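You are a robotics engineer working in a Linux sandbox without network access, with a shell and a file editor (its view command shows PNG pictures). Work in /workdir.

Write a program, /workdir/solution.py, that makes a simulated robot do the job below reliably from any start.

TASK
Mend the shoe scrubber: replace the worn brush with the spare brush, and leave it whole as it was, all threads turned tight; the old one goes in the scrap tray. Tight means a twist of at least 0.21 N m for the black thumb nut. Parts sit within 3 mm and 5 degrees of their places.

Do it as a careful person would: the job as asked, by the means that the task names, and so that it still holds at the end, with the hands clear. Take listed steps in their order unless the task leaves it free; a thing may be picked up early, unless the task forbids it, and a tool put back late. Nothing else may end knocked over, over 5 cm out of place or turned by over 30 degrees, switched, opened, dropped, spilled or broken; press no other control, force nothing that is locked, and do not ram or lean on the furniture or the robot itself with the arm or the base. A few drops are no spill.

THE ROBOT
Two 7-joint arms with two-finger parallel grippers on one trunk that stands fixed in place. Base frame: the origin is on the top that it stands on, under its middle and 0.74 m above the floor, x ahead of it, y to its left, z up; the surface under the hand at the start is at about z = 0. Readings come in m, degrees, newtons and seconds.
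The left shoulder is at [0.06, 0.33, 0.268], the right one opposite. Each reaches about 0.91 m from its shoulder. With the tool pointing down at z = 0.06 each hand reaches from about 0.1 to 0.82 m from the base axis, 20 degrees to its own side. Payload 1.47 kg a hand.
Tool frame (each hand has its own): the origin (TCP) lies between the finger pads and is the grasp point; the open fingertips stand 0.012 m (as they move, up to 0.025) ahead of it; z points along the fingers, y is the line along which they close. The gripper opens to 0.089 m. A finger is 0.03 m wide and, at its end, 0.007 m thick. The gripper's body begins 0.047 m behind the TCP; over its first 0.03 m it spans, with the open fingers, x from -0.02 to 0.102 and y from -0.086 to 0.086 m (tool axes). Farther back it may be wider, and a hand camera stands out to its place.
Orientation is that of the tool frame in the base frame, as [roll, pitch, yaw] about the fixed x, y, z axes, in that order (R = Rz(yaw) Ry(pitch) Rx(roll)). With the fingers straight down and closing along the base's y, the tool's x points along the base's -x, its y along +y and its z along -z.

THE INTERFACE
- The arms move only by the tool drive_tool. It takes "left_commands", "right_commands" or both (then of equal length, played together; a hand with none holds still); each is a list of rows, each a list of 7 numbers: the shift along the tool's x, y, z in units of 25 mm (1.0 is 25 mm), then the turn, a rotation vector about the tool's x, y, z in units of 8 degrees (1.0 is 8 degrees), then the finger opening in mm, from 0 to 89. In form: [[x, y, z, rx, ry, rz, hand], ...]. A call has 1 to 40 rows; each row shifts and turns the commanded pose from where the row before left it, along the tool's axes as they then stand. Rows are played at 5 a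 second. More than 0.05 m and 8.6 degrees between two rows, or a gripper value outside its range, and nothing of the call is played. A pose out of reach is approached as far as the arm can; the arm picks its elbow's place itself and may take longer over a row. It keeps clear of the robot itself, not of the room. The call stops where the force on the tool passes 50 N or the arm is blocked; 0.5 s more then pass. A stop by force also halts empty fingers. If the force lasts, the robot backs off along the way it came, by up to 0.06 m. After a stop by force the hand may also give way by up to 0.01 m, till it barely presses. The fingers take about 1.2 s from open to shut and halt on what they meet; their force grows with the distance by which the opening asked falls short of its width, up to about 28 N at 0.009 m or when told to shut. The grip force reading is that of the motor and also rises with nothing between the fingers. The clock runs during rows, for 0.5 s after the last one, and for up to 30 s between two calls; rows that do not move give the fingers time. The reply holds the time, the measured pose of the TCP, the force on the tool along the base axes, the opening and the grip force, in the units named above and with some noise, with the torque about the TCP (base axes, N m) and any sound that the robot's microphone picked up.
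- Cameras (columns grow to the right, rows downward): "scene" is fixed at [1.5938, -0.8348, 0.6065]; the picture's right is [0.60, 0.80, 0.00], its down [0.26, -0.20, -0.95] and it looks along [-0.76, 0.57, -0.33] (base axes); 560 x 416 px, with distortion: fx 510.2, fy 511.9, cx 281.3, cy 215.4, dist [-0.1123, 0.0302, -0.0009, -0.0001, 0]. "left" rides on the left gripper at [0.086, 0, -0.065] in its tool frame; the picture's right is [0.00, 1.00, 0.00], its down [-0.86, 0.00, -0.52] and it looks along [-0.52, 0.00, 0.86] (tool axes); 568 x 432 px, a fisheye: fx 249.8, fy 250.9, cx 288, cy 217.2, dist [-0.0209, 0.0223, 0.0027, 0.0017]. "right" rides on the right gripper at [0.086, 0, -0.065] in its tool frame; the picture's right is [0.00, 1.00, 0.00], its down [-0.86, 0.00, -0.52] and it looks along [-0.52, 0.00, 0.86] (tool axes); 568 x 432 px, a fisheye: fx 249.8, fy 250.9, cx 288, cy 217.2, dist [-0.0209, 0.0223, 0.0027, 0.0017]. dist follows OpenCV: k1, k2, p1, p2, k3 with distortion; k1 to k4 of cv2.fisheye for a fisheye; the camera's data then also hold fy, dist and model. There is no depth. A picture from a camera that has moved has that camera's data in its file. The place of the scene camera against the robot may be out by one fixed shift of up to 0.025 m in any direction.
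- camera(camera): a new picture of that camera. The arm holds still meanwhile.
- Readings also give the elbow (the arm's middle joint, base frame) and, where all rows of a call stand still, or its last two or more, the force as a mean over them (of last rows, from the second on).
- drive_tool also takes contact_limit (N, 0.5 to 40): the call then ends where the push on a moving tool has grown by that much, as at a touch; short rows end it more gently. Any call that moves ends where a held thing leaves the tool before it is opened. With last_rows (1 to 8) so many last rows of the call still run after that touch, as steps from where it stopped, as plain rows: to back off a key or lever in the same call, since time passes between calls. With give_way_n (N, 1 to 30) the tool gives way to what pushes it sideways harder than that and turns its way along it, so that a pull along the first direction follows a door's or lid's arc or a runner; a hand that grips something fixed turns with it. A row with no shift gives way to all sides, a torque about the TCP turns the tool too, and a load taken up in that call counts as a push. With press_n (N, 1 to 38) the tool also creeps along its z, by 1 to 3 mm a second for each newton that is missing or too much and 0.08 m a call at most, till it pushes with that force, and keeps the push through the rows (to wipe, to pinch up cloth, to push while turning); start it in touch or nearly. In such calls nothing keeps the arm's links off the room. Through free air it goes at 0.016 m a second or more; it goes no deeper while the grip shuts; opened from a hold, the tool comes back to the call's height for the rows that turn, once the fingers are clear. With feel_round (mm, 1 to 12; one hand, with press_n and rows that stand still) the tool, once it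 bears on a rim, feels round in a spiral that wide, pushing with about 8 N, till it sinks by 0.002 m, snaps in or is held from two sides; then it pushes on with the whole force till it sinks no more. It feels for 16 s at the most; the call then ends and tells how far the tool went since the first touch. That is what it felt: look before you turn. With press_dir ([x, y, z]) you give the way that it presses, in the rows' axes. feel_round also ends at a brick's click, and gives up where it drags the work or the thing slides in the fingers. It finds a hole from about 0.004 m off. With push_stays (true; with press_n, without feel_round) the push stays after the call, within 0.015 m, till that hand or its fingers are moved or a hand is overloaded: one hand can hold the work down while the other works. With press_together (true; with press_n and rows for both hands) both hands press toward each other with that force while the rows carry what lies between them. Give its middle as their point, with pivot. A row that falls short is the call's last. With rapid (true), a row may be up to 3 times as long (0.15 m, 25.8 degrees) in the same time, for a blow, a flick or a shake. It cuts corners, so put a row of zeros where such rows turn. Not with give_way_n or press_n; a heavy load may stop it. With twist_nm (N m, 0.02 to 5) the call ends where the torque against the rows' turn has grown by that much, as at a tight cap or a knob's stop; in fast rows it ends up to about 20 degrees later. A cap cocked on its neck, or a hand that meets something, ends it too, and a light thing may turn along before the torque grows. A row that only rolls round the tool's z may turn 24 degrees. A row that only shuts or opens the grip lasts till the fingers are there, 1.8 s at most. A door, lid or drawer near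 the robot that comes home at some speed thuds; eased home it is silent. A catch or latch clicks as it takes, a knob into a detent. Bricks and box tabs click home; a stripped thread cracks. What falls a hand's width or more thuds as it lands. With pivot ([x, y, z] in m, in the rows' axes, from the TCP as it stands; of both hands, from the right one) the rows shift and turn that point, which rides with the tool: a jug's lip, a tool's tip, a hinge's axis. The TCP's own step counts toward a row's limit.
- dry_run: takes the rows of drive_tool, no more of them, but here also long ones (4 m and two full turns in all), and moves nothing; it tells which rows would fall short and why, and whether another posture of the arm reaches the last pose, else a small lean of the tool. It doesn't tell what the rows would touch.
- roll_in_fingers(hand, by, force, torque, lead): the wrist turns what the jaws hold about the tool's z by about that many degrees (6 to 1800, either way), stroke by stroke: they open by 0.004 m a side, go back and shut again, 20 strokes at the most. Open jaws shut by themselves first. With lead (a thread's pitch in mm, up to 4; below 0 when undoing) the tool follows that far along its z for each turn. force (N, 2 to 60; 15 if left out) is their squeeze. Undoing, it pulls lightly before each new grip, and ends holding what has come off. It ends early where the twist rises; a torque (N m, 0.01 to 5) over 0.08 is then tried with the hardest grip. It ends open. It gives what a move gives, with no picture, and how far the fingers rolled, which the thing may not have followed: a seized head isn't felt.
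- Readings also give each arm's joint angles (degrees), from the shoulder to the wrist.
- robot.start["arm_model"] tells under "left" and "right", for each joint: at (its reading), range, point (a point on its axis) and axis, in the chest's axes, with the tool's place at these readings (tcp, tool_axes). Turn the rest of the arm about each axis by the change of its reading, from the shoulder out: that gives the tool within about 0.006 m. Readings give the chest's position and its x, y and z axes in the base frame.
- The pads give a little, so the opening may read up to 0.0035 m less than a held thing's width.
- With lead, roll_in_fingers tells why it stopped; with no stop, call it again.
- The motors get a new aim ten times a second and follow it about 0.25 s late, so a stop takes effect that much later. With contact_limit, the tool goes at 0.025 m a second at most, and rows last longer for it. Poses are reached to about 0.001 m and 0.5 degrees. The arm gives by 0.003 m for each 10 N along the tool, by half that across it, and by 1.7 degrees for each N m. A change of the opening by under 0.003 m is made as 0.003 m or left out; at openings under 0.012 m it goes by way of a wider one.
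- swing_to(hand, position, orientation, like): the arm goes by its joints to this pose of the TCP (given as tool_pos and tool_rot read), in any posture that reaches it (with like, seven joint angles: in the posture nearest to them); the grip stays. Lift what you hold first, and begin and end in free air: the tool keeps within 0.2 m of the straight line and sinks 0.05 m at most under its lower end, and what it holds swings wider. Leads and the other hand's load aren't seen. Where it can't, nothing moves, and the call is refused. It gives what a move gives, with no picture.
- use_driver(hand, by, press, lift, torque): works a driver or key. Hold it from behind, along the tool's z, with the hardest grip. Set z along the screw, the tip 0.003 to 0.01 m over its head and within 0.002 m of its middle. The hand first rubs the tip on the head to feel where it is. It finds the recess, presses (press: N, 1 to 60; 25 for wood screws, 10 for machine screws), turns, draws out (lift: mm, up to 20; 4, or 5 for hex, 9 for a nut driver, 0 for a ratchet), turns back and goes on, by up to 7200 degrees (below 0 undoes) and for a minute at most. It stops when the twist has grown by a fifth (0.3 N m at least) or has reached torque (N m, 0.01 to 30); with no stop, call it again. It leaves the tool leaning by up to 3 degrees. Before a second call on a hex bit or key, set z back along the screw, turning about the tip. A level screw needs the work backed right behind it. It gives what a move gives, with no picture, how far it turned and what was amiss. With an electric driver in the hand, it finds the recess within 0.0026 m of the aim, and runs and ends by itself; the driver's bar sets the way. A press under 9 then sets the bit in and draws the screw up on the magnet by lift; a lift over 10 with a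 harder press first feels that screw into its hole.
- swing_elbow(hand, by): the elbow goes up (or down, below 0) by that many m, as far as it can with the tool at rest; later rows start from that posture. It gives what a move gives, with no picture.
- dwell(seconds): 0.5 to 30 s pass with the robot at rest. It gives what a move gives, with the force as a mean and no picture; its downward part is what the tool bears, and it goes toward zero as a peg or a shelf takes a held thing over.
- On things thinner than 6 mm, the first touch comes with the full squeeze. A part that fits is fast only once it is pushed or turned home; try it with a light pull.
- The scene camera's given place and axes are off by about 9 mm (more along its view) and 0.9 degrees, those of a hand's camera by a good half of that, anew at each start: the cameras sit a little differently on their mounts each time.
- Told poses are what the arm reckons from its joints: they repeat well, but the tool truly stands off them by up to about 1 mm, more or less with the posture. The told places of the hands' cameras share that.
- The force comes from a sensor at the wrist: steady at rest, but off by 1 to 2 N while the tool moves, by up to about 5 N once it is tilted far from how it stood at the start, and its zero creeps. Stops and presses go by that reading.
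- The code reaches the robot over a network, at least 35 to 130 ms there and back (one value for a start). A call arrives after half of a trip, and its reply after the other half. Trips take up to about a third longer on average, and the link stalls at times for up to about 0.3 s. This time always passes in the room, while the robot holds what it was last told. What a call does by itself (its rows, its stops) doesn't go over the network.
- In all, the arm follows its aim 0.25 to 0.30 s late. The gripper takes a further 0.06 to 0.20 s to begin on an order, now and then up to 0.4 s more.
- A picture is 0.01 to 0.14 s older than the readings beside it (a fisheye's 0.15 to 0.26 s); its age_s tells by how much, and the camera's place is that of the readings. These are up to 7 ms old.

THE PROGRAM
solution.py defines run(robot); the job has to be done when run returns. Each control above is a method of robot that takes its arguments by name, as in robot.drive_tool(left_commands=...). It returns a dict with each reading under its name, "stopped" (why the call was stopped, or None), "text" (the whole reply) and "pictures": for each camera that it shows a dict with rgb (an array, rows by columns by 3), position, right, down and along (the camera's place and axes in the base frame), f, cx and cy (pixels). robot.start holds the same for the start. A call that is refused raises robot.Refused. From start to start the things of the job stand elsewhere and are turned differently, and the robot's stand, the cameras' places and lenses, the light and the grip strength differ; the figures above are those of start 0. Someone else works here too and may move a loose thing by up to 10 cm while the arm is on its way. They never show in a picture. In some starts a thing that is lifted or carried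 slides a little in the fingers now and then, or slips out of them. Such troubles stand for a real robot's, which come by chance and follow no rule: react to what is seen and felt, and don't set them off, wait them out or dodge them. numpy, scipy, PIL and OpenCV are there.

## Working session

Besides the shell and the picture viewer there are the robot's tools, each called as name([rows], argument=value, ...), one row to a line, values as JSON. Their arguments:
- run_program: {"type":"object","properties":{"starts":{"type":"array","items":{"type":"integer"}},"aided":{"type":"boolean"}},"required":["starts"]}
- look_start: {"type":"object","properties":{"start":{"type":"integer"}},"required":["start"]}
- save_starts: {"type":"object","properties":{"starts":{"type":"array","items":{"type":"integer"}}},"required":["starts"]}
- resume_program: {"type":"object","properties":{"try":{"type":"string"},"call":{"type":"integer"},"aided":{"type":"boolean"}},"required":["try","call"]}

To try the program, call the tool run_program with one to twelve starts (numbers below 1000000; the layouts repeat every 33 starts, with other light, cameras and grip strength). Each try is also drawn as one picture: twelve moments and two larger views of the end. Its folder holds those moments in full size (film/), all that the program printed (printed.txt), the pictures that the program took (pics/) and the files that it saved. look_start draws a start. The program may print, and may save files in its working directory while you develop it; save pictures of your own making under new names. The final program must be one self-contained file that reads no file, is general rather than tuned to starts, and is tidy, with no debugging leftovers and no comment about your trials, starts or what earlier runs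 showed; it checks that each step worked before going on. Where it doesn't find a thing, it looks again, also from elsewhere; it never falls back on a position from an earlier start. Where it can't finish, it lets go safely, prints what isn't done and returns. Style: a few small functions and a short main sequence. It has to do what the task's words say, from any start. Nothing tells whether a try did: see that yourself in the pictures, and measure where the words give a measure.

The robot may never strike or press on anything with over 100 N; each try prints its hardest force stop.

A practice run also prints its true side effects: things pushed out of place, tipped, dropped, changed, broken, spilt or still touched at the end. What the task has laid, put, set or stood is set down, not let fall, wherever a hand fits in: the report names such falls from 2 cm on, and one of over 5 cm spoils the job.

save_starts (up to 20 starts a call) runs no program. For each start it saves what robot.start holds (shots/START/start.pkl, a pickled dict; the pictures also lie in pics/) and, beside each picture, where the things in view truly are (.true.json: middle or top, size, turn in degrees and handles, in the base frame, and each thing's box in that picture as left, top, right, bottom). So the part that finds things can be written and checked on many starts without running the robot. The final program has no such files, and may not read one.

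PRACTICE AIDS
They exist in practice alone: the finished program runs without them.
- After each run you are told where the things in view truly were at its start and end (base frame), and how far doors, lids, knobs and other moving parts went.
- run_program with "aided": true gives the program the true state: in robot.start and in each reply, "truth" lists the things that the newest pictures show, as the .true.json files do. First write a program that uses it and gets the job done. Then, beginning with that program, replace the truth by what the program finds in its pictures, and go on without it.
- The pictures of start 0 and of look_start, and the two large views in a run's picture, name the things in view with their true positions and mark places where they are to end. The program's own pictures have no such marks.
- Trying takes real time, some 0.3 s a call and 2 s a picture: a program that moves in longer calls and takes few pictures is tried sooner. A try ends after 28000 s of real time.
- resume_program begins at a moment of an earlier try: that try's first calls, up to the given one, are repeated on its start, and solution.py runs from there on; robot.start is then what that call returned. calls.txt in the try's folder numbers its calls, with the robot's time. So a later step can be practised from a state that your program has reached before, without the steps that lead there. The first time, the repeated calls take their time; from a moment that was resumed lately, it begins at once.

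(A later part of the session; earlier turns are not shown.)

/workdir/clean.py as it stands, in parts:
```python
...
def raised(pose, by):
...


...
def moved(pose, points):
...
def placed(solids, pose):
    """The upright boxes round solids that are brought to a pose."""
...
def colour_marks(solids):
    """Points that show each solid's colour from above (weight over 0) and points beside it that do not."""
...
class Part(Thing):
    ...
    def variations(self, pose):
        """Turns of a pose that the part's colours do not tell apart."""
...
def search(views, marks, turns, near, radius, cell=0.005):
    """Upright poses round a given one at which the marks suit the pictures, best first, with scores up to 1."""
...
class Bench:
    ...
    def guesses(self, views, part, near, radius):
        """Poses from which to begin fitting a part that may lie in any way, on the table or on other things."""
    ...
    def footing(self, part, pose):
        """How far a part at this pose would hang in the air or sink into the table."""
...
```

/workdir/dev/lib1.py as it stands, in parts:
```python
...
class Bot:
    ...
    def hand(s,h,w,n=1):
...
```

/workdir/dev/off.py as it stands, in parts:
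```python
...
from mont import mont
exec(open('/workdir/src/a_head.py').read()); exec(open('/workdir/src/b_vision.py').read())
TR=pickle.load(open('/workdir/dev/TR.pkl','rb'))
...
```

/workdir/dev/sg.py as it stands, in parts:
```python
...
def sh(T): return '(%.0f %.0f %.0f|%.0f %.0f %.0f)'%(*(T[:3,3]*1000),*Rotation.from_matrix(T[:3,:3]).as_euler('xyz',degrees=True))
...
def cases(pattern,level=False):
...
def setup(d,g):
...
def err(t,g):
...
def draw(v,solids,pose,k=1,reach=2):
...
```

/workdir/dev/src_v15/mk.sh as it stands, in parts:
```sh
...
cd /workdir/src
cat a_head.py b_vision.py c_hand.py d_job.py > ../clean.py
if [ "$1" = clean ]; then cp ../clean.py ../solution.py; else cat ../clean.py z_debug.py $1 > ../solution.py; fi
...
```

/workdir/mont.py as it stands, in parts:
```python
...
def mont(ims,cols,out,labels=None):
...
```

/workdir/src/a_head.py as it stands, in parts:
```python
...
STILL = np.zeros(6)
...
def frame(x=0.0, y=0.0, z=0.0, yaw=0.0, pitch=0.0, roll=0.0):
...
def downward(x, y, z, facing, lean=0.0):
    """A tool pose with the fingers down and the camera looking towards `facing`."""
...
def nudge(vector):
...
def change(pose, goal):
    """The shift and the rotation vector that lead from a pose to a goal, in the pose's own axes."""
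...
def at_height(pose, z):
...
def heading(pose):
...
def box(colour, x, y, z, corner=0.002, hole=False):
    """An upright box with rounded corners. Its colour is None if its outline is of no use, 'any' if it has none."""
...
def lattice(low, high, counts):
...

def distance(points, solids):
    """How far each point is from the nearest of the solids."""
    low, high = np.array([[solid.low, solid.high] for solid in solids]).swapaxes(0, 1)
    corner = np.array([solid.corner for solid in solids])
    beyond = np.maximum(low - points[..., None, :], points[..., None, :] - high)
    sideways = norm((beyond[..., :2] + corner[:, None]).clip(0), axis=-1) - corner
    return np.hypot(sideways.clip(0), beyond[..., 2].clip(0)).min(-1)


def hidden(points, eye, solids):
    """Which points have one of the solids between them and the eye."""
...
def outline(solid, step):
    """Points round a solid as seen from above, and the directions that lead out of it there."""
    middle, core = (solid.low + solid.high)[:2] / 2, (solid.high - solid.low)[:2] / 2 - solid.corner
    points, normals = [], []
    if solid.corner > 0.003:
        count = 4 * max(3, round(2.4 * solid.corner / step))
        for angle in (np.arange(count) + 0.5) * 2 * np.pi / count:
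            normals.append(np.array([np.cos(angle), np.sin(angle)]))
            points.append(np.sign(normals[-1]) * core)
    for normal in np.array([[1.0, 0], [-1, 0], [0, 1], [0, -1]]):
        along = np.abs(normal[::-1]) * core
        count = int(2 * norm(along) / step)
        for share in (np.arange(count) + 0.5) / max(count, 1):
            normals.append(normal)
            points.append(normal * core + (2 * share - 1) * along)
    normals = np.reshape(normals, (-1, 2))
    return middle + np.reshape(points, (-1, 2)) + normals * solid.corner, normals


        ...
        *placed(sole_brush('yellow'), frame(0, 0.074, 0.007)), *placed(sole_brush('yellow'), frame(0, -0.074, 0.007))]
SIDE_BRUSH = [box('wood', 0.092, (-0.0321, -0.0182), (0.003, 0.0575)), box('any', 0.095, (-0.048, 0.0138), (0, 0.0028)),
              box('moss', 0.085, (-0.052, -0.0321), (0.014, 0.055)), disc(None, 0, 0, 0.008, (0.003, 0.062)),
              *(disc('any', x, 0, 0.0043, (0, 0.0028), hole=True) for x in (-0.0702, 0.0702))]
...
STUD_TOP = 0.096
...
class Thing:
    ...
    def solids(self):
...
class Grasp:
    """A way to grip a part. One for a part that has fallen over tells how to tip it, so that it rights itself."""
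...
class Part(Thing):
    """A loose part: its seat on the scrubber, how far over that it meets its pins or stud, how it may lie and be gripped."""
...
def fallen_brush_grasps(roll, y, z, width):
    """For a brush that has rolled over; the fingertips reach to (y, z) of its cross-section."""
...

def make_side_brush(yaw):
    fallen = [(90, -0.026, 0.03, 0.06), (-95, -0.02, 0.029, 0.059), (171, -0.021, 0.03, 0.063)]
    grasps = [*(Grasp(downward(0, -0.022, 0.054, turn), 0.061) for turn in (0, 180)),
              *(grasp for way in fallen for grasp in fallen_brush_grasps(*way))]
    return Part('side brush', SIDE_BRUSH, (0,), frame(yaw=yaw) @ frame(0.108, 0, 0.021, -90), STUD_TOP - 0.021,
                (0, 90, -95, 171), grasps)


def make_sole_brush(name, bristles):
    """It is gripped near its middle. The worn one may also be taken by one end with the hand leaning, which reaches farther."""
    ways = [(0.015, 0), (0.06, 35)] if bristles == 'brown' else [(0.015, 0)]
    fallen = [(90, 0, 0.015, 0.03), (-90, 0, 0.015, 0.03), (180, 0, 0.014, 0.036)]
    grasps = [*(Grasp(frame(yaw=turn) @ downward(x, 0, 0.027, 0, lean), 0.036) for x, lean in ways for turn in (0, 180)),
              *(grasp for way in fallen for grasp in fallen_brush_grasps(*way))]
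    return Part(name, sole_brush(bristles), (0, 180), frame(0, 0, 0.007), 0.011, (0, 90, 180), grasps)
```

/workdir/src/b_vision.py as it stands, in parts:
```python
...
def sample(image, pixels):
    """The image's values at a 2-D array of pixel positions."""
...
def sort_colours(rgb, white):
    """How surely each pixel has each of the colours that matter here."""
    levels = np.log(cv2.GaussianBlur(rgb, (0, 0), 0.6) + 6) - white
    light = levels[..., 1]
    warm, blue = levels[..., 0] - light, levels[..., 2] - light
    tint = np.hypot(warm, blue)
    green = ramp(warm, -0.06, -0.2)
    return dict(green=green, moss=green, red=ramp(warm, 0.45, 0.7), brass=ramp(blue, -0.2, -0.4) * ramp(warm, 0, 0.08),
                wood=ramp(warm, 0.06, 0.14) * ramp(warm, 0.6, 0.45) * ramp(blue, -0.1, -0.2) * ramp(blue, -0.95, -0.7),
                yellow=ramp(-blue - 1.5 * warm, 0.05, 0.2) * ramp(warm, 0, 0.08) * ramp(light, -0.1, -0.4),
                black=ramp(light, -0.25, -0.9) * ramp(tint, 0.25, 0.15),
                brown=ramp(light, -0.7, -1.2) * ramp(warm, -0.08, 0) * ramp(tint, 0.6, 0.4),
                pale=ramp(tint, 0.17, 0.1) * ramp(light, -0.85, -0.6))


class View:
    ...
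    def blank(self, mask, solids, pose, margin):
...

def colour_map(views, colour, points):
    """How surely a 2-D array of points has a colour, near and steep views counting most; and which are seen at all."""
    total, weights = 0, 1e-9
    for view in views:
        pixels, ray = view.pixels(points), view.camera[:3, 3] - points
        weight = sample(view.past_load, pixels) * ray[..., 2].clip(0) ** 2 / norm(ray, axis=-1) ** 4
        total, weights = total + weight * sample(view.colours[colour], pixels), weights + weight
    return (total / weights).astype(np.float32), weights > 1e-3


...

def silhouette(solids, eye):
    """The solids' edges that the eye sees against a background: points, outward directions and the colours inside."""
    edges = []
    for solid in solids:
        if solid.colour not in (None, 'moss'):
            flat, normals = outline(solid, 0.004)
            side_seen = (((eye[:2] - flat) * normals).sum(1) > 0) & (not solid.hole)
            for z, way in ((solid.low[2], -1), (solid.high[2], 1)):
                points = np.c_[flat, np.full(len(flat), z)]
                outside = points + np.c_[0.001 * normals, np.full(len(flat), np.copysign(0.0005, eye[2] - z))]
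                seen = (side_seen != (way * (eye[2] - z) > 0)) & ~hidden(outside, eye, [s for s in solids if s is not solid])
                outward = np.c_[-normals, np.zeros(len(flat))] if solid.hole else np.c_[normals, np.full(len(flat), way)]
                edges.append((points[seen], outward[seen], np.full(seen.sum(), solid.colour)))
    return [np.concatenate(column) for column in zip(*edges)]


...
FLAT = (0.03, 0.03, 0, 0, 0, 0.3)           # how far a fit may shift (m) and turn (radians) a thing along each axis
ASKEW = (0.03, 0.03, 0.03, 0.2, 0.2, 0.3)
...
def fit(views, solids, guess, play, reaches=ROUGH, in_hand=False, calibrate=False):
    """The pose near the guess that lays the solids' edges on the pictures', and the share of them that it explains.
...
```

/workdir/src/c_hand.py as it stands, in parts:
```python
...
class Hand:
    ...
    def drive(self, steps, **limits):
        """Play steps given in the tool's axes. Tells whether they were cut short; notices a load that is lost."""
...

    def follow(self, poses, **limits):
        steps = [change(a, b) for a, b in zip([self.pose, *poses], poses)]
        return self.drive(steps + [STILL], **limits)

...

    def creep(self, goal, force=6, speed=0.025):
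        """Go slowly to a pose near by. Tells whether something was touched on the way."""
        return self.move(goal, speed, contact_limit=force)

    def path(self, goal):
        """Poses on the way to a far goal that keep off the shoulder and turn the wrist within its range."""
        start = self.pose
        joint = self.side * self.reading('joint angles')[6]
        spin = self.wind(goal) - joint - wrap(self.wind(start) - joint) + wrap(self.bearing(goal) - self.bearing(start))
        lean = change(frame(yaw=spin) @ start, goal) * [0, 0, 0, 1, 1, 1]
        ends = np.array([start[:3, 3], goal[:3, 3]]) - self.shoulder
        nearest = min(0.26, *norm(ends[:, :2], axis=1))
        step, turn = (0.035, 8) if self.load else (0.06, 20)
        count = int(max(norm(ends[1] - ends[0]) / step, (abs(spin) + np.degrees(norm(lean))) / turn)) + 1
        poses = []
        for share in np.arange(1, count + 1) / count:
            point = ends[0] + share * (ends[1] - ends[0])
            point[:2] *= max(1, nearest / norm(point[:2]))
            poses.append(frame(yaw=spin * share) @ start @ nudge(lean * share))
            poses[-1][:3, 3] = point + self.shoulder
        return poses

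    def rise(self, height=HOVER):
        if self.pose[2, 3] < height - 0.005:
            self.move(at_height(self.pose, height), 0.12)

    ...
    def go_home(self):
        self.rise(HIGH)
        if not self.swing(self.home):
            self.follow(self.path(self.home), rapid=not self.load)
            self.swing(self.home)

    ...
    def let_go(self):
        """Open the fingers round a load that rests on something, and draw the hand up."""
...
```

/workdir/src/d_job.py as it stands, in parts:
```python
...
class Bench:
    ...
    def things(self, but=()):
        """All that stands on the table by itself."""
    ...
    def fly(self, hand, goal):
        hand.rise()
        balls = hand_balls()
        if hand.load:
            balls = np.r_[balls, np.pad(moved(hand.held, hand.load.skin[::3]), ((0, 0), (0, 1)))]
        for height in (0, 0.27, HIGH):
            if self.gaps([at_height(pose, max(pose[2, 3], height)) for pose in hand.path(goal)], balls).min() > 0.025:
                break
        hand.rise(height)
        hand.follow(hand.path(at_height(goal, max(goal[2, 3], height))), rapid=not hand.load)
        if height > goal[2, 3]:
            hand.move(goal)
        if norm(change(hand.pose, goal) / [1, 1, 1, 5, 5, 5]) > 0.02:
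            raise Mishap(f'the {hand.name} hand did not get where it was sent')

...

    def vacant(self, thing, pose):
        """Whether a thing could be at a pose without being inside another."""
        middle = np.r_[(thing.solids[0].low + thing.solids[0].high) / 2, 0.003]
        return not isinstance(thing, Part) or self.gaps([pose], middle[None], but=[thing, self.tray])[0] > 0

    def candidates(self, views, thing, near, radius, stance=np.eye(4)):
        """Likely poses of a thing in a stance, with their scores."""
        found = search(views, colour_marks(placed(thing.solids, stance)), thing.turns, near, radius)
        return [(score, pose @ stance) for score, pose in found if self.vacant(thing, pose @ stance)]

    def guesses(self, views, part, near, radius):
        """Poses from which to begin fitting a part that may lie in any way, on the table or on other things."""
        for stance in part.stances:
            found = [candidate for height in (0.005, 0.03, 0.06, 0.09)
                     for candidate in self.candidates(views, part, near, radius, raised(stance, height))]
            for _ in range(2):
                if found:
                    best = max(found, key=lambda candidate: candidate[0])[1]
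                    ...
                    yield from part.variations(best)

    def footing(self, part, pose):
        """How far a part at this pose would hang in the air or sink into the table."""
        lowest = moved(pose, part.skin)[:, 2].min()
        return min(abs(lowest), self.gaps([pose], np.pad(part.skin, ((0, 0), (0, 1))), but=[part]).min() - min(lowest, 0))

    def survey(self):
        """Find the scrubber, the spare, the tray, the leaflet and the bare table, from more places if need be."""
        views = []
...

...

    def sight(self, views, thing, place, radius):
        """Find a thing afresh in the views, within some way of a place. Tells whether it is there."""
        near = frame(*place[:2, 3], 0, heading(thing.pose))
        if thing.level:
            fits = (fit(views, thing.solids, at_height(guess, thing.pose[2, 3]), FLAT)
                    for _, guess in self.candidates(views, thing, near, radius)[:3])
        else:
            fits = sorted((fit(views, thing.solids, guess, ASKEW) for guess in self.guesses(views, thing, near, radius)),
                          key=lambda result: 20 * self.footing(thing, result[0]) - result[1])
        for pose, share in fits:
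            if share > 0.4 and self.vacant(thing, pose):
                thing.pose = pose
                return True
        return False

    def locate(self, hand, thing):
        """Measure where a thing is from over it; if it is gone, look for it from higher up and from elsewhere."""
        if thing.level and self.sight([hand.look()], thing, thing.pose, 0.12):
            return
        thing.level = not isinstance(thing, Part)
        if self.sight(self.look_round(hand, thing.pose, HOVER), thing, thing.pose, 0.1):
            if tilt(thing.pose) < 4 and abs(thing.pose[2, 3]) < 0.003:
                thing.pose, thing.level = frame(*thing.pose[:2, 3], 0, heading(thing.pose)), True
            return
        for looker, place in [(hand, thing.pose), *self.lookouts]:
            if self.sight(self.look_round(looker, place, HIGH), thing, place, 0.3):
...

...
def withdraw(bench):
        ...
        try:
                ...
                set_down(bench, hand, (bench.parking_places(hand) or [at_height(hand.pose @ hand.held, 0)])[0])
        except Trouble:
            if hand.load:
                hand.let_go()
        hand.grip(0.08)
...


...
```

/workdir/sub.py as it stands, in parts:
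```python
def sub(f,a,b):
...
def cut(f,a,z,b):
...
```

```bash
cd /workdir/src; cat ../sub.py; PYTHONPATH=.. python3 - <<'EOF'
from sub import *
sub('a_head.py','''def distance(points, solids):''','''def core(solid):
    """Points well inside a solid."""
    inset = np.minimum((solid.high - solid.low) / 4, 0.01) + solid.corner * np.array([0.1, 0.1, 0])
    return lattice(solid.low + inset, solid.high - inset, (7, 3, 3))


def distance(points, solids):''')
sub('a_head.py','''    middle, core = (solid.low + solid.high)[:2] / 2, (solid.high - solid.low)[:2] / 2 - solid.corner''','''    middle, half = (solid.low + solid.high)[:2] / 2, (solid.high - solid.low)[:2] / 2 - solid.corner''')
sub('a_head.py','np.sign(normals[-1]) * core)','np.sign(normals[-1]) * half)')
sub('a_head.py','np.abs(normal[::-1]) * core','np.abs(normal[::-1]) * half')
sub('a_head.py','normal * core + ','normal * half + ')
sub('b_vision.py','''def silhouette(solids, eye):''','''def resemblance(views, solids, pose):
    """How far the solids show their colours where they should be seen, judged by the one that does so least."""
    shares = [1.0]
    for solid in (solid for solid in solids if solid.colour in views[0].colours):
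        shown, seen, points = 1.0, 2.0, core(solid)
        for view in views:
            covered = hidden(points, (inv(pose) @ view.camera)[:3, 3], [s for s in solids if s is not solid])
            pixels = view.pixels(points, pose)[None]
            weight = sample(view.past_load, pixels)[0] * ~covered
            shown, seen = shown + sample(view.colours[solid.colour], pixels)[0] @ weight, seen + weight.sum()
        shares.append(shown / seen if seen > 20 or solid is solids[0] else 1.0)
    return min(shares)


def silhouette(solids, eye):''')
EOF
cd ..; cat > dev/sg2.py <<'EOF'
from sg import *
for d,k,g in cases(sys.argv[1]):
    if len(sys.argv)>2 and k not in eval(sys.argv[2]): continue
    b,t,views=setup(d,g); near=frame(*g['place'][:2,3],0,heading(t.pose)); R=[]
    for gs in b.guesses(views,t,near,g['radius']):
        p,s=fit(views,t.solids,gs,ASKEW); t.pose=p
        R.append((s,resemblance(views,t.solids,p),b.footing(t,p),err(t,g),p,resemblance(views,t.solids,gs)))
    R.sort(key=lambda r:-(r[0]+r[1]-20*r[2]))
    print(d.split('/')[-1],k,t.name,g['radius'])
    shown=[]
    for r in R:
        if any(norm(change(r[4],q)/[1,1,1,20,20,20])<.01 for q in shown): continue
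        shown.append(r[4]); print('    share %.2f res %.2f foot %.1f err %.0f %.0f'%(r[0],r[1],r[2]*1000,*r[3]),sh(r[4]),'res0 %.2f'%r[5])
        if len(shown)>=2: break
EOF
cd dev; python3 sg2.py "016_start[23]"
```

```text
def sub(f,a,b):
    f='/workdir/src/'+f; s=open(f).read(); assert s.count(a)==1,(f,s.count(a),a); open(f,'w').write(s.replace(a,b))
def cut(f,a,z,b):
    f='/workdir/src/'+f; s=open(f).read(); i=s.index(a); j=s.index(z,i) if z else len(s); open(f,'w').write(s[:i]+b+s[j:])
016_start2 3 thumb nut 0.1
    share 0.80 res 0.81 foot 1.6 err 3 -2 (213 75 18|179 2 -180) res0 0.21
    share 0.78 res 0.21 foot 8.1 err 8 -178 (214 75 -8|1 1 -180) res0 0.06
016_start2 4 thumb nut 0.1
    share 0.85 res 0.52 foot 0.7 err 2 -2 (214 75 19|178 -0 -1) res0 0.24
    share 0.87 res 0.17 foot 7.7 err 8 -178 (214 74 -7|-2 0 -1) res0 0.06
016_start2 5 thumb nut 0.1
    share 1.00 res 0.98 foot 0.1 err 1 1 (207 -44 -0|0 1 -0) res0 0.66
    share 0.98 res 0.98 foot 1.2 err 1 13 (205 -42 1|13 2 49) res0 0.86
016_start2 9 side brush 0.1
    share 0.55 res 0.99 foot 2.3 err 4 -2 (383 223 94|88 -3 -36) res0 0.83
    share 0.33 res 0.94 foot 4.4 err 8 -5 (388 223 95|85 6 -39) res0 0.79
016_start2 10 side brush 0.1
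    share 0.26 res 0.30 foot 4.2 err 81 -2 (669 454 52|-95 8 -168) res0 0.30
    share 0.25 res 0.30 foot 9.2 err 79 -13 (674 448 44|-84 -5 -176) res0 0.29
016_start2 11 side brush 0.3
    share 0.59 res 0.87 foot 17.1 err 306 -28 (423 464 29|69 -1 -100) res0 0.82
    share 0.48 res 0.40 foot 3.2 err 148 9 (295 266 1|-9 -2 43) res0 0.32
016_start2 12 side brush 0.1
    share 0.43 res 0.28 foot 0.0 err 65 15 (319 161 13|-14 -6 -44) res0 0.32
    share 0.29 res 0.37 foot 0.0 err 63 13 (313 166 22|-9 9 -42) res0 0.32
016_start2 13 side brush 0.3
    share 0.50 res 0.75 foot 2.3 err 315 -6 (404 456 52|91 1 -100) res0 0.76
    share 0.51 res 0.74 foot 16.5 err 317 -6 (408 472 46|91 -8 -100) res0 0.73
016_start2 14 side brush 0.1
    share 0.36 res 0.84 foot 15.2 err 310 7 (356 471 49|104 -0 79) res0 0.75
    share 0.26 res 0.87 foot 12.3 err 313 -14 (411 461 38|83 0 -101) res0 0.71
016_start2 15 side brush 0.3
    share 0.63 res 0.79 foot 0.0 err 17 12 (231 109 30|12 3 135) res0 0.33
    share 0.57 res 0.64 foot 0.0 err 44 99 (309 172 29|-99 -2 129) res0 0.37
016_start2 16 side brush 0.1
    share 0.22 res 0.41 foot 0.0 err 123 7 (266 232 85|-1 -7 53) res0 0.41
    share 0.27 res 0.28 foot 0.0 err 121 99 (272 237 103|-99 7 -137) res0 0.20
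016_start2 17 side brush 0.3
    share 0.45 res 0.95 foot 0.0 err 326 78 (2 -118 128|78 4 95) res0 0.83
    share 0.45 res 0.79 foot 0.0 err 316 96 (18 -109 153|96 9 101) res0 0.70
016_start3 9 worn brush 0.1
    share 0.06 res 0.02 foot 0.0 err 152 5 (249 -46 9|5 1 -79) res0 0.02
    share 0.06 res 0.14 foot 8.2 err 51 14 (156 -81 4|13 -6 -54) res0 0.11
016_start3 10 worn brush 0.3
    share 0.76 res 0.94 foot 5.3 err 4 20 (101 -88 1|20 -0 70) res0 0.77
    share 0.77 res 0.80 foot 7.2 err 232 176 (218 111 23|178 3 101) res0 0.67
016_start3 11 worn brush 0.1
    share 0.71 res 0.90 foot 0.5 err 1 1 (102 -91 1|-1 -0 70) res0 0.97
    share 0.84 res 0.68 foot 14.1 err 20 179 (102 -91 12|179 -0 70) res0 0.53
016_start3 16 spare brush 0.1
    share 0.75 res 0.82 foot 4.9 err 1 -1 (388 506 14|-5 5 53) res0 0.93
    share 0.45 res 0.72 foot 3.3 err 3 84 (376 517 28|92 4 53) res0 0.73
```

```bash
cd /workdir/dev; python3 sg2.py "016_start4" | cut -c1-90 | paste - - - | sed -e 's/016_start4//; s/side brush 0.1//; s/res0 [0-9.]*//g; s/  */ /g' | head -40
```

```text
 5 	 share 0.71 res 0.91 foot 0.4 err 1 -0 (494 -197 52|90 -0 99) 	 share 0.25 res 0.96 foot 1.9 err 6 -4 (555 -184 53|86 3 -82) 
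 6 	 share 0.61 res 0.99 foot 0.4 err 1 0 (504 -196 53|90 -0 104) 	 share 0.27 res 0.99 foot 0.3 err 4 -4 (564 -178 51|86 0 -76) 
 7 	 share 0.63 res 0.99 foot 0.9 err 1 -0 (513 -195 53|90 -0 108) 	 share 0.11 res 0.99 foot 0.1 err 5 -6 (572 -173 51|84 1 -72) 
 8 	 share 0.61 res 0.97 foot 3.1 err 5 -6 (514 -192 47|84 0 108) 	 share 0.21 res 0.95 foot 11.8 err 7 -4 (572 -170 47|86 -6 -74) 
 9 	 share 0.70 res 0.98 foot 0.5 err 1 -0 (520 -192 53|90 0 104) 	 share 0.20 res 0.96 foot 4.9 err 6 -3 (579 -172 51|87 -4 -77) 
 10 	 share 0.70 res 0.95 foot 0.0 err 1 -1 (587 -233 52|89 -0 91) 	 share 0.22 res 0.77 foot 1.5 err 5 4 (644 -230 57|94 2 -89) 
 11 	 share 0.70 res 0.93 foot 1.1 err 2 -1 (588 -232 53|89 -0 91) 	 share 0.15 res 0.91 foot 1.5 err 10 -2 (652 -228 61|88 -9 -89) 
 12 	 share 0.63 res 0.99 foot 0.9 err 2 -0 (592 -248 53|90 -0 75) 	 share 0.24 res 0.85 foot 1.9 err 6 4 (650 -258 54|94 0 -105) 
 13 	 share 0.83 res 0.99 foot 0.0 err 1 -1 (592 -248 52|89 -0 75) 	 share 0.29 res 0.87 foot 0.4 err 4 -6 (654 -261 51|84 -0 -105) 
 14 	 share 0.59 res 0.99 foot 1.3 err 2 -0 (596 -308 54|90 -1 73) 	 share 0.16 res 0.80 foot 1.4 err 8 4 (652 -320 58|94 -3 -110) 
 15 	 share 0.66 res 0.88 foot 1.8 err 1 -4 (596 -307 49|86 -0 73) 	 share 0.21 res 0.88 foot 0.4 err 2 -3 (657 -326 51|87 0 -108) 
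 16 	 share 0.69 res 0.99 foot 0.6 err 2 -1 (615 -348 53|89 -0 89) 	 share 0.29 res 0.77 foot 7.9 err 11 -0 (672 -352 61|90 -1 -92) 
 17 	 share 0.78 res 0.99 foot 1.3 err 2 -0 (615 -348 53|90 -0 89) 	 share 0.36 res 0.99 foot 2.6 err 6 -7 (678 -346 53|83 -0 -91) 
 18 	 share 0.77 res 0.99 foot 1.2 err 2 -0 (583 -338 53|90 0 117) 	 share 0.26 res 0.86 foot 6.0 err 7 8 (639 -317 53|98 0 -62) 
 19 	 share 0.82 res 0.99 foot 0.5 err 2 -1 (583 -337 52|89 0 118) 	 share 0.35 res 0.88 foot 0.4 err 3 -4 (640 -311 52|86 0 -62) 
 20 	 share 0.78 res 0.99 foot 0.3 err 1 -1 (596 -277 52|89 -0 103) 	 share 0.14 res 0.74 foot 4.4 err 6 4 (656 -270 52|94 1 -77) 
 21 	 share 0.75 res 0.94 foot 0.7 err 1 0 (597 -278 53|90 -0 103) 	 share 0.24 res 0.97 foot 1.6 err 4 -7 (658 -264 52|83 1 -77) 
 22 	 share 0.79 res 0.99 foot 0.3 err 2 -1 (567 -288 52|89 -0 119) 	 share 0.12 res 0.86 foot 8.9 err 7 6 (623 -261 48|96 0 -61) 
 23 	 share 0.87 res 0.99 foot 0.6 err 2 -1 (568 -288 53|89 0 119) 	 share 0.23 res 0.88 foot 1.3 err 4 -5 (624 -261 52|85 0 -61) 
 24 	 share 0.92 res 0.86 foot 1.0 err 2 0 (550 -249 -1|-0 0 96) 	 share 0.28 res 0.82 foot 16.1 err 199 85 (679 -386 67|85 0 90) 
 28 	 share 0.78 res 0.99 foot 0.8 err 3 -1 (429 525 51|89 -0 -19) 	 share 0.22 res 0.77 foot 5.9 err 5 5 (414 468 53|95 -2 160) 
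 29 	 share 0.73 res 0.99 foot 0.7 err 3 -1 (410 566 51|89 0 -0) 	 share 0.11 res 0.77 foot 4.0 err 4 1 (409 504 49|91 0 180) 
 30 	 share 0.80 res 0.94 foot 0.4 err 2 -1 (409 566 52|89 -0 -0) 	 share 0.06 res 0.92 foot 3.7 err 4 -4 (410 501 47|86 0 180) 
 31 	 share 0.70 res 0.99 foot 0.5 err 3 -2 (439 553 51|88 -0 -0) 	 share 0.12 res 0.77 foot 7.8 err 10 -3 (437 497 59|87 0 180) 
 32 	 share 0.65 res 0.91 foot 0.7 err 2 -0 (440 553 51|90 -0 -0) 	 share 0.22 res 0.93 foot 5.4 err 3 -5 (438 489 47|85 -2 179) 
 33 	 share 0.56 res 0.98 foot 11.4 err 5 0 (399 574 33|64 0 0) 	 share 0.22 res 0.99 foot 4.7 err 7 28 (398 504 50|92 0 179) 
 34 	 share 0.57 res 0.96 foot 20.2 err 16 17 (400 578 31|81 -1 -0) 	 share 0.46 res 0.98 foot 16.2 err 6 2 (400 574 32|66 3 1) 
 35 	 share 0.66 res 0.99 foot 6.4 err 3 4 (398 561 38|68 -0 1) 	 share 0.26 res 0.99 foot 3.8 err 4 31 (400 495 53|95 0 -179) 
 36 	 share 0.55 res 0.98 foot 17.5 err 12 9 (400 564 29|73 -0 1) 	 share 0.16 res 0.98 foot 0.5 err 7 23 (398 494 56|87 4 -177) 
 37 	 share 0.59 res 0.99 foot 0.9 err 3 -2 (428 554 51|88 -0 2) 	 share 0.22 res 0.69 foot 4.1 err 10 2 (432 494 63|92 -10 -179) 
 38 	 share 0.69 res 0.93 foot 1.0 err 2 -1 (429 555 52|89 -1 2) 	 share 0.23 res 0.94 foot 5.4 err 3 -6 (431 490 47|84 -2 -179) 
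 39 	 share 0.66 res 0.99 foot 12.0 err 4 -1 (424 554 31|63 -0 -4) 	 share 0.28 res 0.99 foot 3.6 err 4 31 (419 487 54|95 1 176) 
 40 	 share 0.72 res 0.99 foot 0.9 err 3 -1 (420 565 51|89 0 0) 	 share 0.07 res 0.77 foot 9.5 err 13 -7 (422 507 60|83 0 -180) 
 41 	 share 0.82 res 0.92 foot 0.0 err 2 -1 (420 565 52|89 -0 1) 	 share 0.16 res 0.92 foot 3.8 err 3 -5 (419 501 49|85 -1 180) 
 42 	 share 0.76 res 0.99 foot 0.9 err 3 -1 (418 558 51|89 -0 -1) 	 share 0.11 res 0.77 foot 8.3 err 11 -4 (420 501 60|86 0 179) 
 43 	 share 0.74 res 0.90 foot 0.3 err 2 -1 (418 558 52|89 -0 -1) 	 share 0.11 res 0.92 foot 3.7 err 4 -4 (419 493 47|86 -0 179) 
 44 	 share 0.80 res 0.95 foot 1.0 err 3 -1 (419 544 51|89 -0 -7) 	 share 0.12 res 0.90 foot 5.4 err 6 -3 (413 479 46|87 0 173) 
 45 	 share 0.74 res 0.99 foot 0.3 err 2 -1 (409 567 52|89 -0 -1) 	 share 0.11 res 0.77 foot 3.0 err 3 -0 (409 505 50|90 0 179) 
 46 	 share 0.82 res 0.94 foot 0.1 err 2 -1 (410 567 52|89 0 -1) 	 share 0.16 res 0.91 foot 4.5 err 3 -4 (408 503 49|86 -2 178) 
 47 	 share 0.73 res 0.99 foot 0.3 err 3 -2 (436 555 51|88 -0 2) 	 share 0.19 res 0.74 foot 2.5 err 9 -4 (435 497 57|86 3 -176) 
```

```bash
cd /workdir/dev; cat > sg3.py <<'EOF'
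from sg import *
ims=[]
for d,k,g in cases(sys.argv[1]):
    if k not in eval(sys.argv[2]): continue
    b,t,views=setup(d,g); near=frame(*g['place'][:2,3],0,heading(t.pose)); R=[]
    for gs in b.guesses(views,t,near,g['radius']):
        p,s=fit(views,t.solids,gs,ASKEW); t.pose=p
        R.append((s+resemblance(views,t.solids,p),p))
    p=max(R,key=lambda r:r[0])[1]; print(k,sh(p))
    for v in views:
        im=draw(v,t.solids,p,2); c=(v.pixels(np.array([[0,-.02,.03]]),p)[0]*2).astype(int); c=np.clip(c,[280,220],[1136-280,864-220])
        ims.append(im[c[1]-220:c[1]+220,c[0]-280:c[0]+280])
mont(ims,3,'/workdir/v/a.png')
EOF
python3 sg3.py 016_start4 "[33,39]"
```

```text
33 (399 574 33|64 0 0)
39 (424 553 30|64 -1 -4)
```

View /workdir/v/a.png

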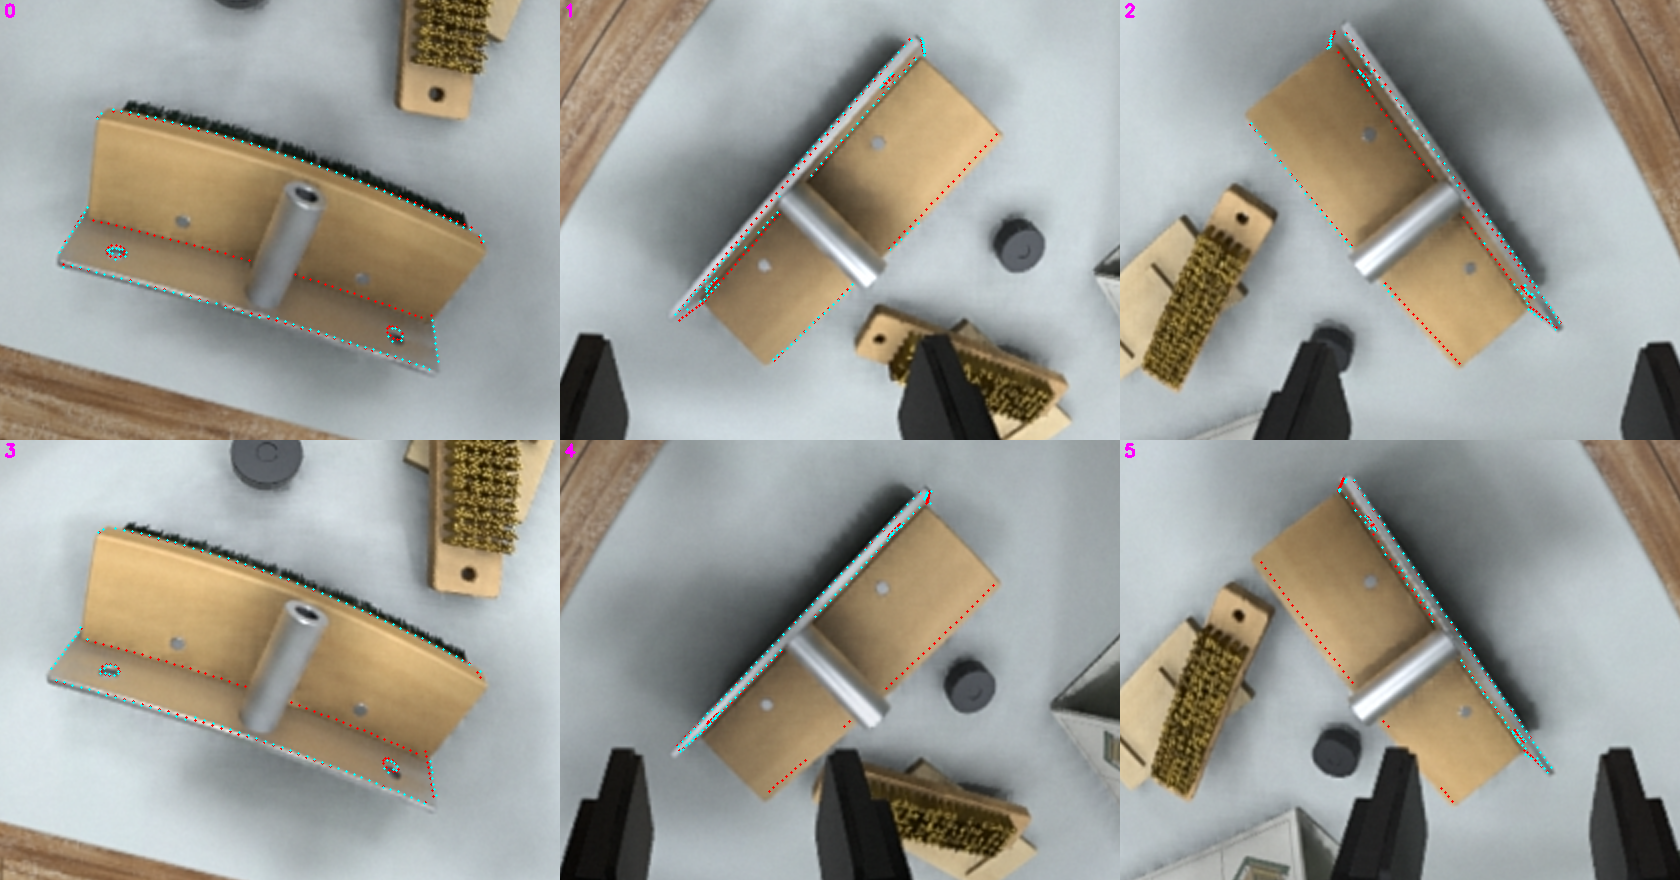

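```bash
cd /workdir/dev; python3 sg3.py 016_start4 "[24,6]"
```

```text
6 (504 -196 53|90 -0 104)
24 (550 -249 -1|-0 0 96)
```

View /workdir/v/a.png

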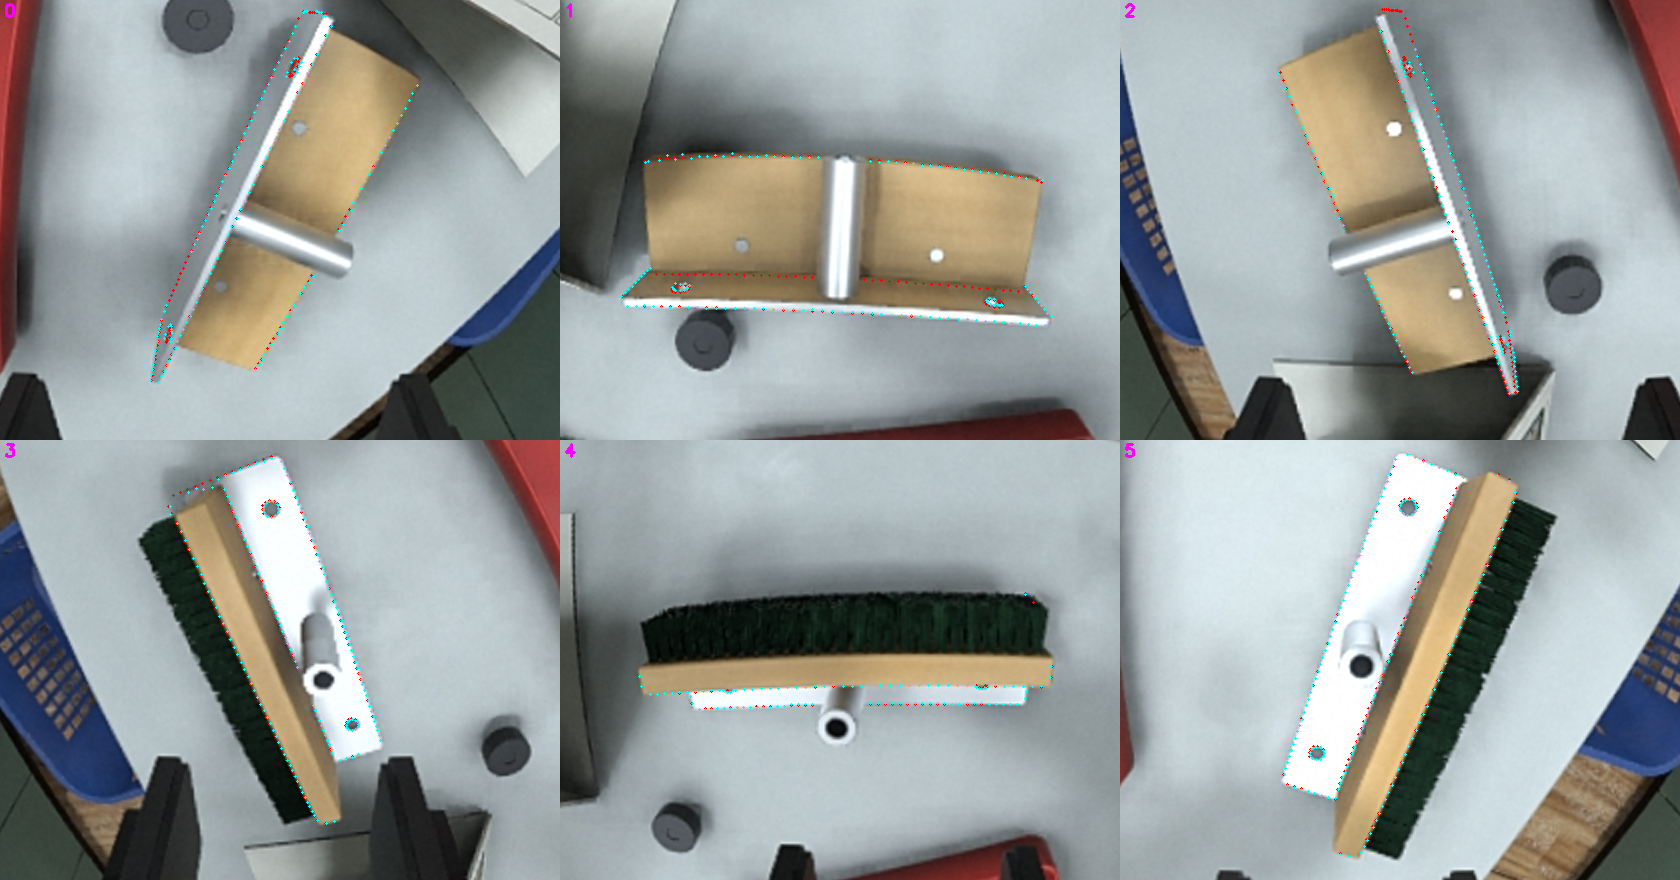

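```bash
cd /workdir; grep -h "creep<take" runs/015_*/log.txt runs/016_start[36]/log.txt | grep -c TOUCH;  grep -h "creep<take" runs/015_*/log.txt runs/016_start[36]/log.txt | grep  "changed by" | cut -c1-130; cd src; PYTHONPATH=.. python3 - <<'EOF'
from sub import *
sub('a_head.py',"box('any', 0.095, (-0.048, 0.0138), (0, 0.0028))","box('any', 0.095, (-0.0182, 0.0138), (0, 0.0028))")
sub('a_head.py',"(-0.052, -0.0321), (0.014, 0.055))","(-0.052, -0.0321), (0.011, 0.055))")
cut('a_head.py','def make_side_brush','def make_sole_brush','''def make_side_brush(yaw):
    """It is gripped across its foot and bristles; if it lies on its bristles, by the sleeve, which lets it be stood up."""
    by_sleeve = frame(0, 0.0138, 0.0446, roll=-50)
    grasps = [*(Grasp(downward(0, -0.022, 0.054, turn), 0.061) for turn in (0, 180)),
              *(Grasp(by_sleeve @ downward(0, 0, 0, turn), 0.016, frame(roll=roll)) for turn, roll in ((90, 0), (-90, 12))),
              *fallen_brush_grasps(-95, -0.012, 0.029, 0.059), *fallen_brush_grasps(173, -0.021, 0.03, 0.063)]
    return Part('side brush', SIDE_BRUSH, (0,), frame(yaw=yaw) @ frame(0.108, 0, 0.021, -90), STUD_TOP - 0.021,
                (0, 64, 90, -95, 173), grasps)


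''')
cut('c_hand.py','    def follow(','    def creep(','''    def follow(self, poses, speed, turn=8, **limits):
        """Go straight from pose to pose, turning by at most `turn` degrees in a row."""
        steps = []
        for whole in map(change, [self.pose, *poses], poses):
            count = int(max(norm(whole[:3]) / (speed / 5), np.degrees(norm(whole[3:])) / turn)) + 1
            steps += [change(nudge(whole * k / count), nudge(whole * (k + 1) / count)) for k in range(count)]
        return self.drive(steps + [STILL], rapid=turn > 8, **limits)

    def move(self, goal, speed=0.1):
        self.follow([goal], speed)

''')
sub('c_hand.py','return self.move(goal, speed, contact_limit=force)','return self.follow([goal], speed, contact_limit=force)')
sub('c_hand.py','step, turn = (0.035, 8) if self.load else (0.06, 20)','step, turn = (0.035, 7.5) if self.load else (0.06, 20)')
sub('c_hand.py','''    def rise(self''','''    def cruise(self, goal):
        self.follow(self.path(goal), *((0.22, 8) if self.load else (0.4, 24)))

    def rise(self''')
sub('c_hand.py','self.follow(self.path(self.home), rapid=not self.load)','self.cruise(self.home)')
sub('d_job.py','hand.follow(hand.path(at_height(goal, max(goal[2, 3], height))), rapid=not hand.load)','hand.cruise(at_height(goal, max(goal[2, 3], height)))')
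cut('d_job.py','    def sight(','    def locate(','''    def sight(self, views, thing, place, radius):
        """Find a thing afresh in the views, within some way of a place. Tells whether it is there."""
        near = frame(*place[:2, 3], 0, heading(thing.pose))
        if thing.level:
            fits = (fit(views, thing.solids, at_height(guess, thing.pose[2, 3]), FLAT)
                    for _, guess in self.candidates(views, thing, near, radius)[:3])
            found = next((pose for pose, share in fits if share > 0.4 and self.vacant(thing, pose)), None)
        else:
            found = self.sight_fallen(views, thing, near, radius)
        thing.pose = thing.pose if found is None else found
        return found is not None

    def sight_fallen(self, views, part, near, radius):
        """The pose of a part that may lie in any way, judged by its edges, its colours and its footing; or None."""
        for view in views:
            for thing in self.things(but=[part]):
                view.discount(thing.solids, thing.pose)
        rated = [(1.2, None)]
        for guess in self.guesses(views, part, near, radius):
            pose, share = fit(views, part.solids, guess, ASKEW)
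            if share > 0.4 and self.vacant(part, pose):
                rated.append((share + resemblance(views, part.solids, pose) - 20 * self.footing(part, pose), pose))
        return max(rated, key=lambda entry: entry[0])[1]

''')
sub('b_vision.py','''def colour_map(''','''    def discount(self, solids, pose):
        """Strike out the colours that a known thing accounts for."""
        for solid in solids:
            if solid.colour in self.colours:
                self.blank(self.colours[solid.colour], [solid], pose, 0.001)


def colour_map(''')
sub('b_vision.py','''0)


    def discount''','''0)

    def discount''')
sub('b_vision.py','green=green, moss=green,','green=green, moss=green.copy(),')
sub('d_job.py','''        except Trouble:
            if hand.load:
                hand.let_go()''','''        except (Trouble, hand.robot.Refused):
            if hand.load:
                hand.let_go()''')
EOF
cd ../dev; python3 sg.py "016_start[234]" | awk '/BAD/ || /False/ || NR%6==0'
```

```text
0
  #206 t426 l creep<take<bring n10 [386.7, 559.2, 36.7] [179.7, -0.1, 21.2] F [-0.1, 0.1, 1.1] Tz 0.0 w 0.0551 q [-55, 9, 19, 144,
016_start2 9 side brush r0.1 d0.06 False   3s BAD
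016_start2 10 side brush r0.1 d0.22 False   3s 
016_start2 11 side brush r0.3 d0.22 False   4s BAD
016_start2 12 side brush r0.1 d0.19 False   3s 
016_start2 13 side brush r0.3 d0.19 False   4s BAD
016_start2 14 side brush r0.1 d0.29 False   3s 
016_start2 15 side brush r0.3 d0.29 False   4s BAD
016_start2 16 side brush r0.1 d0.08 False   3s BAD
016_start2 17 side brush r0.3 d0.08 True (5 -115 131|79 3 94) err 323 mm 79 deg 4s BAD
016_start3 9 worn brush r0.1 d0.19 False   1s 
016_start3 10 worn brush r0.3 d0.19 True (101 -88 1|20 -0 70) err 4 mm 20 deg 1s BAD
016_start4 6 side brush r0.1 d0.03 True (504 -196 53|90 -0 104) err 1 mm 0 deg 3s 
016_start4 12 side brush r0.1 d0.06 True (592 -248 53|90 -0 75) err 2 mm -0 deg 3s 
016_start4 18 side brush r0.1 d0.07 True (583 -337 53|89 0 117) err 2 mm -1 deg 3s 
016_start4 24 side brush r0.1 d0.03 True (550 -249 -1|-0 0 96) err 2 mm 0 deg 3s 
016_start4 33 side brush r0.1 d0.05 True (397 573 37|68 -1 -0) err 4 mm 4 deg 3s 
016_start4 39 side brush r0.1 d0.07 True (424 553 30|64 -1 -4) err 6 mm -0 deg 3s BAD
016_start4 45 side brush r0.1 d0.05 True (409 567 52|89 -0 -1) err 2 mm -1 deg 3s 
016_start4 51 side brush r0.1 d0.07 True (566 520 51|89 0 103) err 2 mm -1 deg 3s 
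```

```bash
cd /workdir/src; PYTHONPATH=.. python3 - <<'EOF'
from sub import *
cut('b_vision.py','''
    def discount(''','''

def colour_map(''','')
sub('b_vision.py','green=green, moss=green.copy(),','green=green, moss=green,')
sub('d_job.py','''        for view in views:
            for thing in self.things(but=[part]):
                view.discount(thing.solids, thing.pose)
''','')
cut('d_job.py','    def vacant(','    def candidates(','''    def vacant(self, thing, pose):
        """Whether a thing could be at a pose without being inside another."""
        inside = np.pad(core(thing.solids[0]), ((0, 0), (0, 1)))
        return not isinstance(thing, Part) or np.mean(self.gaps([pose], inside, but=[thing, self.tray]) == 0) < 0.2

''')
cut('d_job.py','    def footing(','    def survey(','''    def footing(self, part, pose):
        """How far a part at this pose would hang in the air or sink into the table."""
        lowest = moved(pose, part.skin)[:, 2].min()
        gaps = self.gaps([pose], np.pad(part.skin, ((0, 0), (0, 1))), but=[part, self.stand, self.leaflet])
        return min(abs(lowest), gaps.min() - min(lowest, 0))

''')
EOF
sed -n '/def blank/,/^def colour_map/p' b_vision.py; cd ../dev; python3 sg.py "016_start[234]" | awk '/BAD/ || /False/ || NR%6==0'; python3 sg2.py 016_start2 "[9]"
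```

```text
    def blank(self, mask, solids, pose, margin):
        for solid in solids:
            corners = self.pixels(lattice(solid.low - margin, solid.high + margin, (5, 5, 5)), pose)
            cv2.fillConvexPoly(mask, cv2.convexHull(corners.round().astype(np.int32)), 0)


def colour_map(views, colour, points):
016_start2 9 side brush r0.1 d0.06 False   3s BAD
016_start2 10 side brush r0.1 d0.22 False   3s 
016_start2 11 side brush r0.3 d0.22 False   4s BAD
016_start2 12 side brush r0.1 d0.19 False   3s 
016_start2 13 side brush r0.3 d0.19 False   5s BAD
016_start2 14 side brush r0.1 d0.29 False   3s 
016_start2 15 side brush r0.3 d0.29 False   5s BAD
016_start2 16 side brush r0.1 d0.08 False   3s BAD
016_start2 17 side brush r0.3 d0.08 False   4s BAD
016_start3 9 worn brush r0.1 d0.19 False   1s 
016_start3 10 worn brush r0.3 d0.19 True (101 -88 1|20 -0 70) err 4 mm 20 deg 2s BAD
016_start4 6 side brush r0.1 d0.03 True (504 -196 53|90 -0 104) err 1 mm 0 deg 3s 
016_start4 12 side brush r0.1 d0.06 True (592 -248 53|90 -0 75) err 2 mm -0 deg 3s 
016_start4 18 side brush r0.1 d0.07 True (583 -337 53|89 0 117) err 2 mm -1 deg 3s 
016_start4 24 side brush r0.1 d0.03 True (550 -249 -1|-0 0 96) err 2 mm 0 deg 3s 
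016_start4 33 side brush r0.1 d0.05 True (397 573 37|68 -1 -0) err 4 mm 4 deg 3s 
016_start4 39 side brush r0.1 d0.07 True (424 553 30|64 -1 -4) err 6 mm -0 deg 3s BAD
016_start4 45 side brush r0.1 d0.05 True (409 567 52|89 -0 -1) err 2 mm -1 deg 3s 
016_start4 51 side brush r0.1 d0.07 True (566 520 51|89 0 103) err 2 mm -1 deg 3s 
016_start2 9 side brush 0.1
    share 0.28 res 0.72 foot 0.0 err 14 -1 (336 180 102|89 12 144) res0 0.73
    share 0.24 res 0.80 foot 4.3 err 20 -6 (386 221 107|84 17 -37) res0 0.79
```

```bash
cd /workdir/dev; cat > sg4.py <<'EOF'
from sg import *
for d,k,g in cases(sys.argv[1]):
    if k not in eval(sys.argv[2]): continue
    b,t,views=setup(d,g); near=frame(*g['place'][:2,3],0,heading(t.pose))
    st=t.stances[int(sys.argv[3])]
    for h in (0.005,0.03,0.06,0.09):
        f=search(views,colour_marks(placed(t.solids,raised(st,h))),t.turns,near,g['radius'])
        for s,p in f[:2]:
            p=p@raised(st,h); q,share=fit(views,t.solids,p,ASKEW)
            print(h,'%.2f'%s,sh(p),b.vacant(t,p),'->',sh(q),'%.2f %.2f'%(share,resemblance(views,t.solids,q)))
    print([(np.round(m[0],3).tolist(),m[1],round(m[2],3)) for m in colour_marks(placed(t.solids,st))][::12])
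EOF
python3 sg4.py 016_start2 [9] 2
```

```text
0.005 0.18 (314 155 57|90 0 139) False -> (313 153 50|87 -1 140) 0.28 0.67
0.005 0.15 (354 195 57|90 -0 -29) False -> (353 185 45|96 -2 -27) 0.15 0.66
0.03 0.27 (339 160 82|90 0 151) True -> (340 163 86|81 6 153) 0.22 0.79
0.03 0.24 (379 220 82|90 0 -37) True -> (382 222 90|89 -0 -37) 0.43 0.98
0.06 0.31 (344 175 112|90 0 147) True -> (339 177 115|83 -12 147) 0.13 0.65
0.06 0.25 (384 225 112|90 0 -37) True -> (384 228 116|67 -3 -36) 0.40 0.62
0.09 0.21 (389 225 142|90 0 -41) True -> (386 225 132|80 6 -40) 0.20 0.48
0.09 0.17 (444 205 142|90 0 7) True -> (449 205 146|93 2 5) 0.14 0.43
[([0.094, -0.033, 0.02], 'moss', -0.062), ([-0.088, -0.007, 0.034], 'wood', 0.01), ([-0.04, -0.042, 0.034], 'wood', 0.01), ([0.024, -0.019, 0.034], 'wood', 0.01), ([0.072, -0.054, 0.034], 'wood', 0.01), ([-0.101, -0.044, 0.034], 'wood', -0.028), ([0.0, -0.066, 0.034], 'wood', -0.028)]
```

```bash
cd /workdir/src; PYTHONPATH=.. python3 - <<'EOF'
from sub import *
cut('d_job.py','    def guesses(','    def footing(','''    def guesses(self, views, part, near, radius, height):
        """Poses from which to begin fitting a part that may lie in any way on something of that height."""
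        return [pose for stance in part.stances
                for _, guess in self.candidates(views, part, near, radius, raised(stance, height))[:2]
                for pose in part.variations(guess)]

''')
cut('d_job.py','        rated = [(1.2, None)]','    def locate(','''        best, found = 1.2, None
        for height in np.arange(0.003, 0.1, 0.015):
            for guess in self.guesses(views, part, near, radius, height):
                pose, share = fit(views, part.solids, guess, ASKEW)
                if share > 0.4 and self.vacant(part, pose):
                    rating = share + resemblance(views, part.solids, pose) - 20 * self.footing(part, pose)
                    best, found = (rating, pose) if rating > best else (best, found)
            if best > 1.55:
                break
        return found

''')
EOF
cd ../dev; sed -i "s/for gs in b.guesses(views,t,near,g\['radius'\]):/for gs in (x for h in np.arange(.003,.1,.015) for x in b.guesses(views,t,near,g['radius'],h)):/" sg2.py sg3.py; python3 sg.py "016_start[234]" | awk '/BAD/ || /False/ || NR%6==0 || NR<5'
```

```text
Still running in the background as job /tmp/bash_jobs.1000/0920324f93c7 (pid 5091).
```

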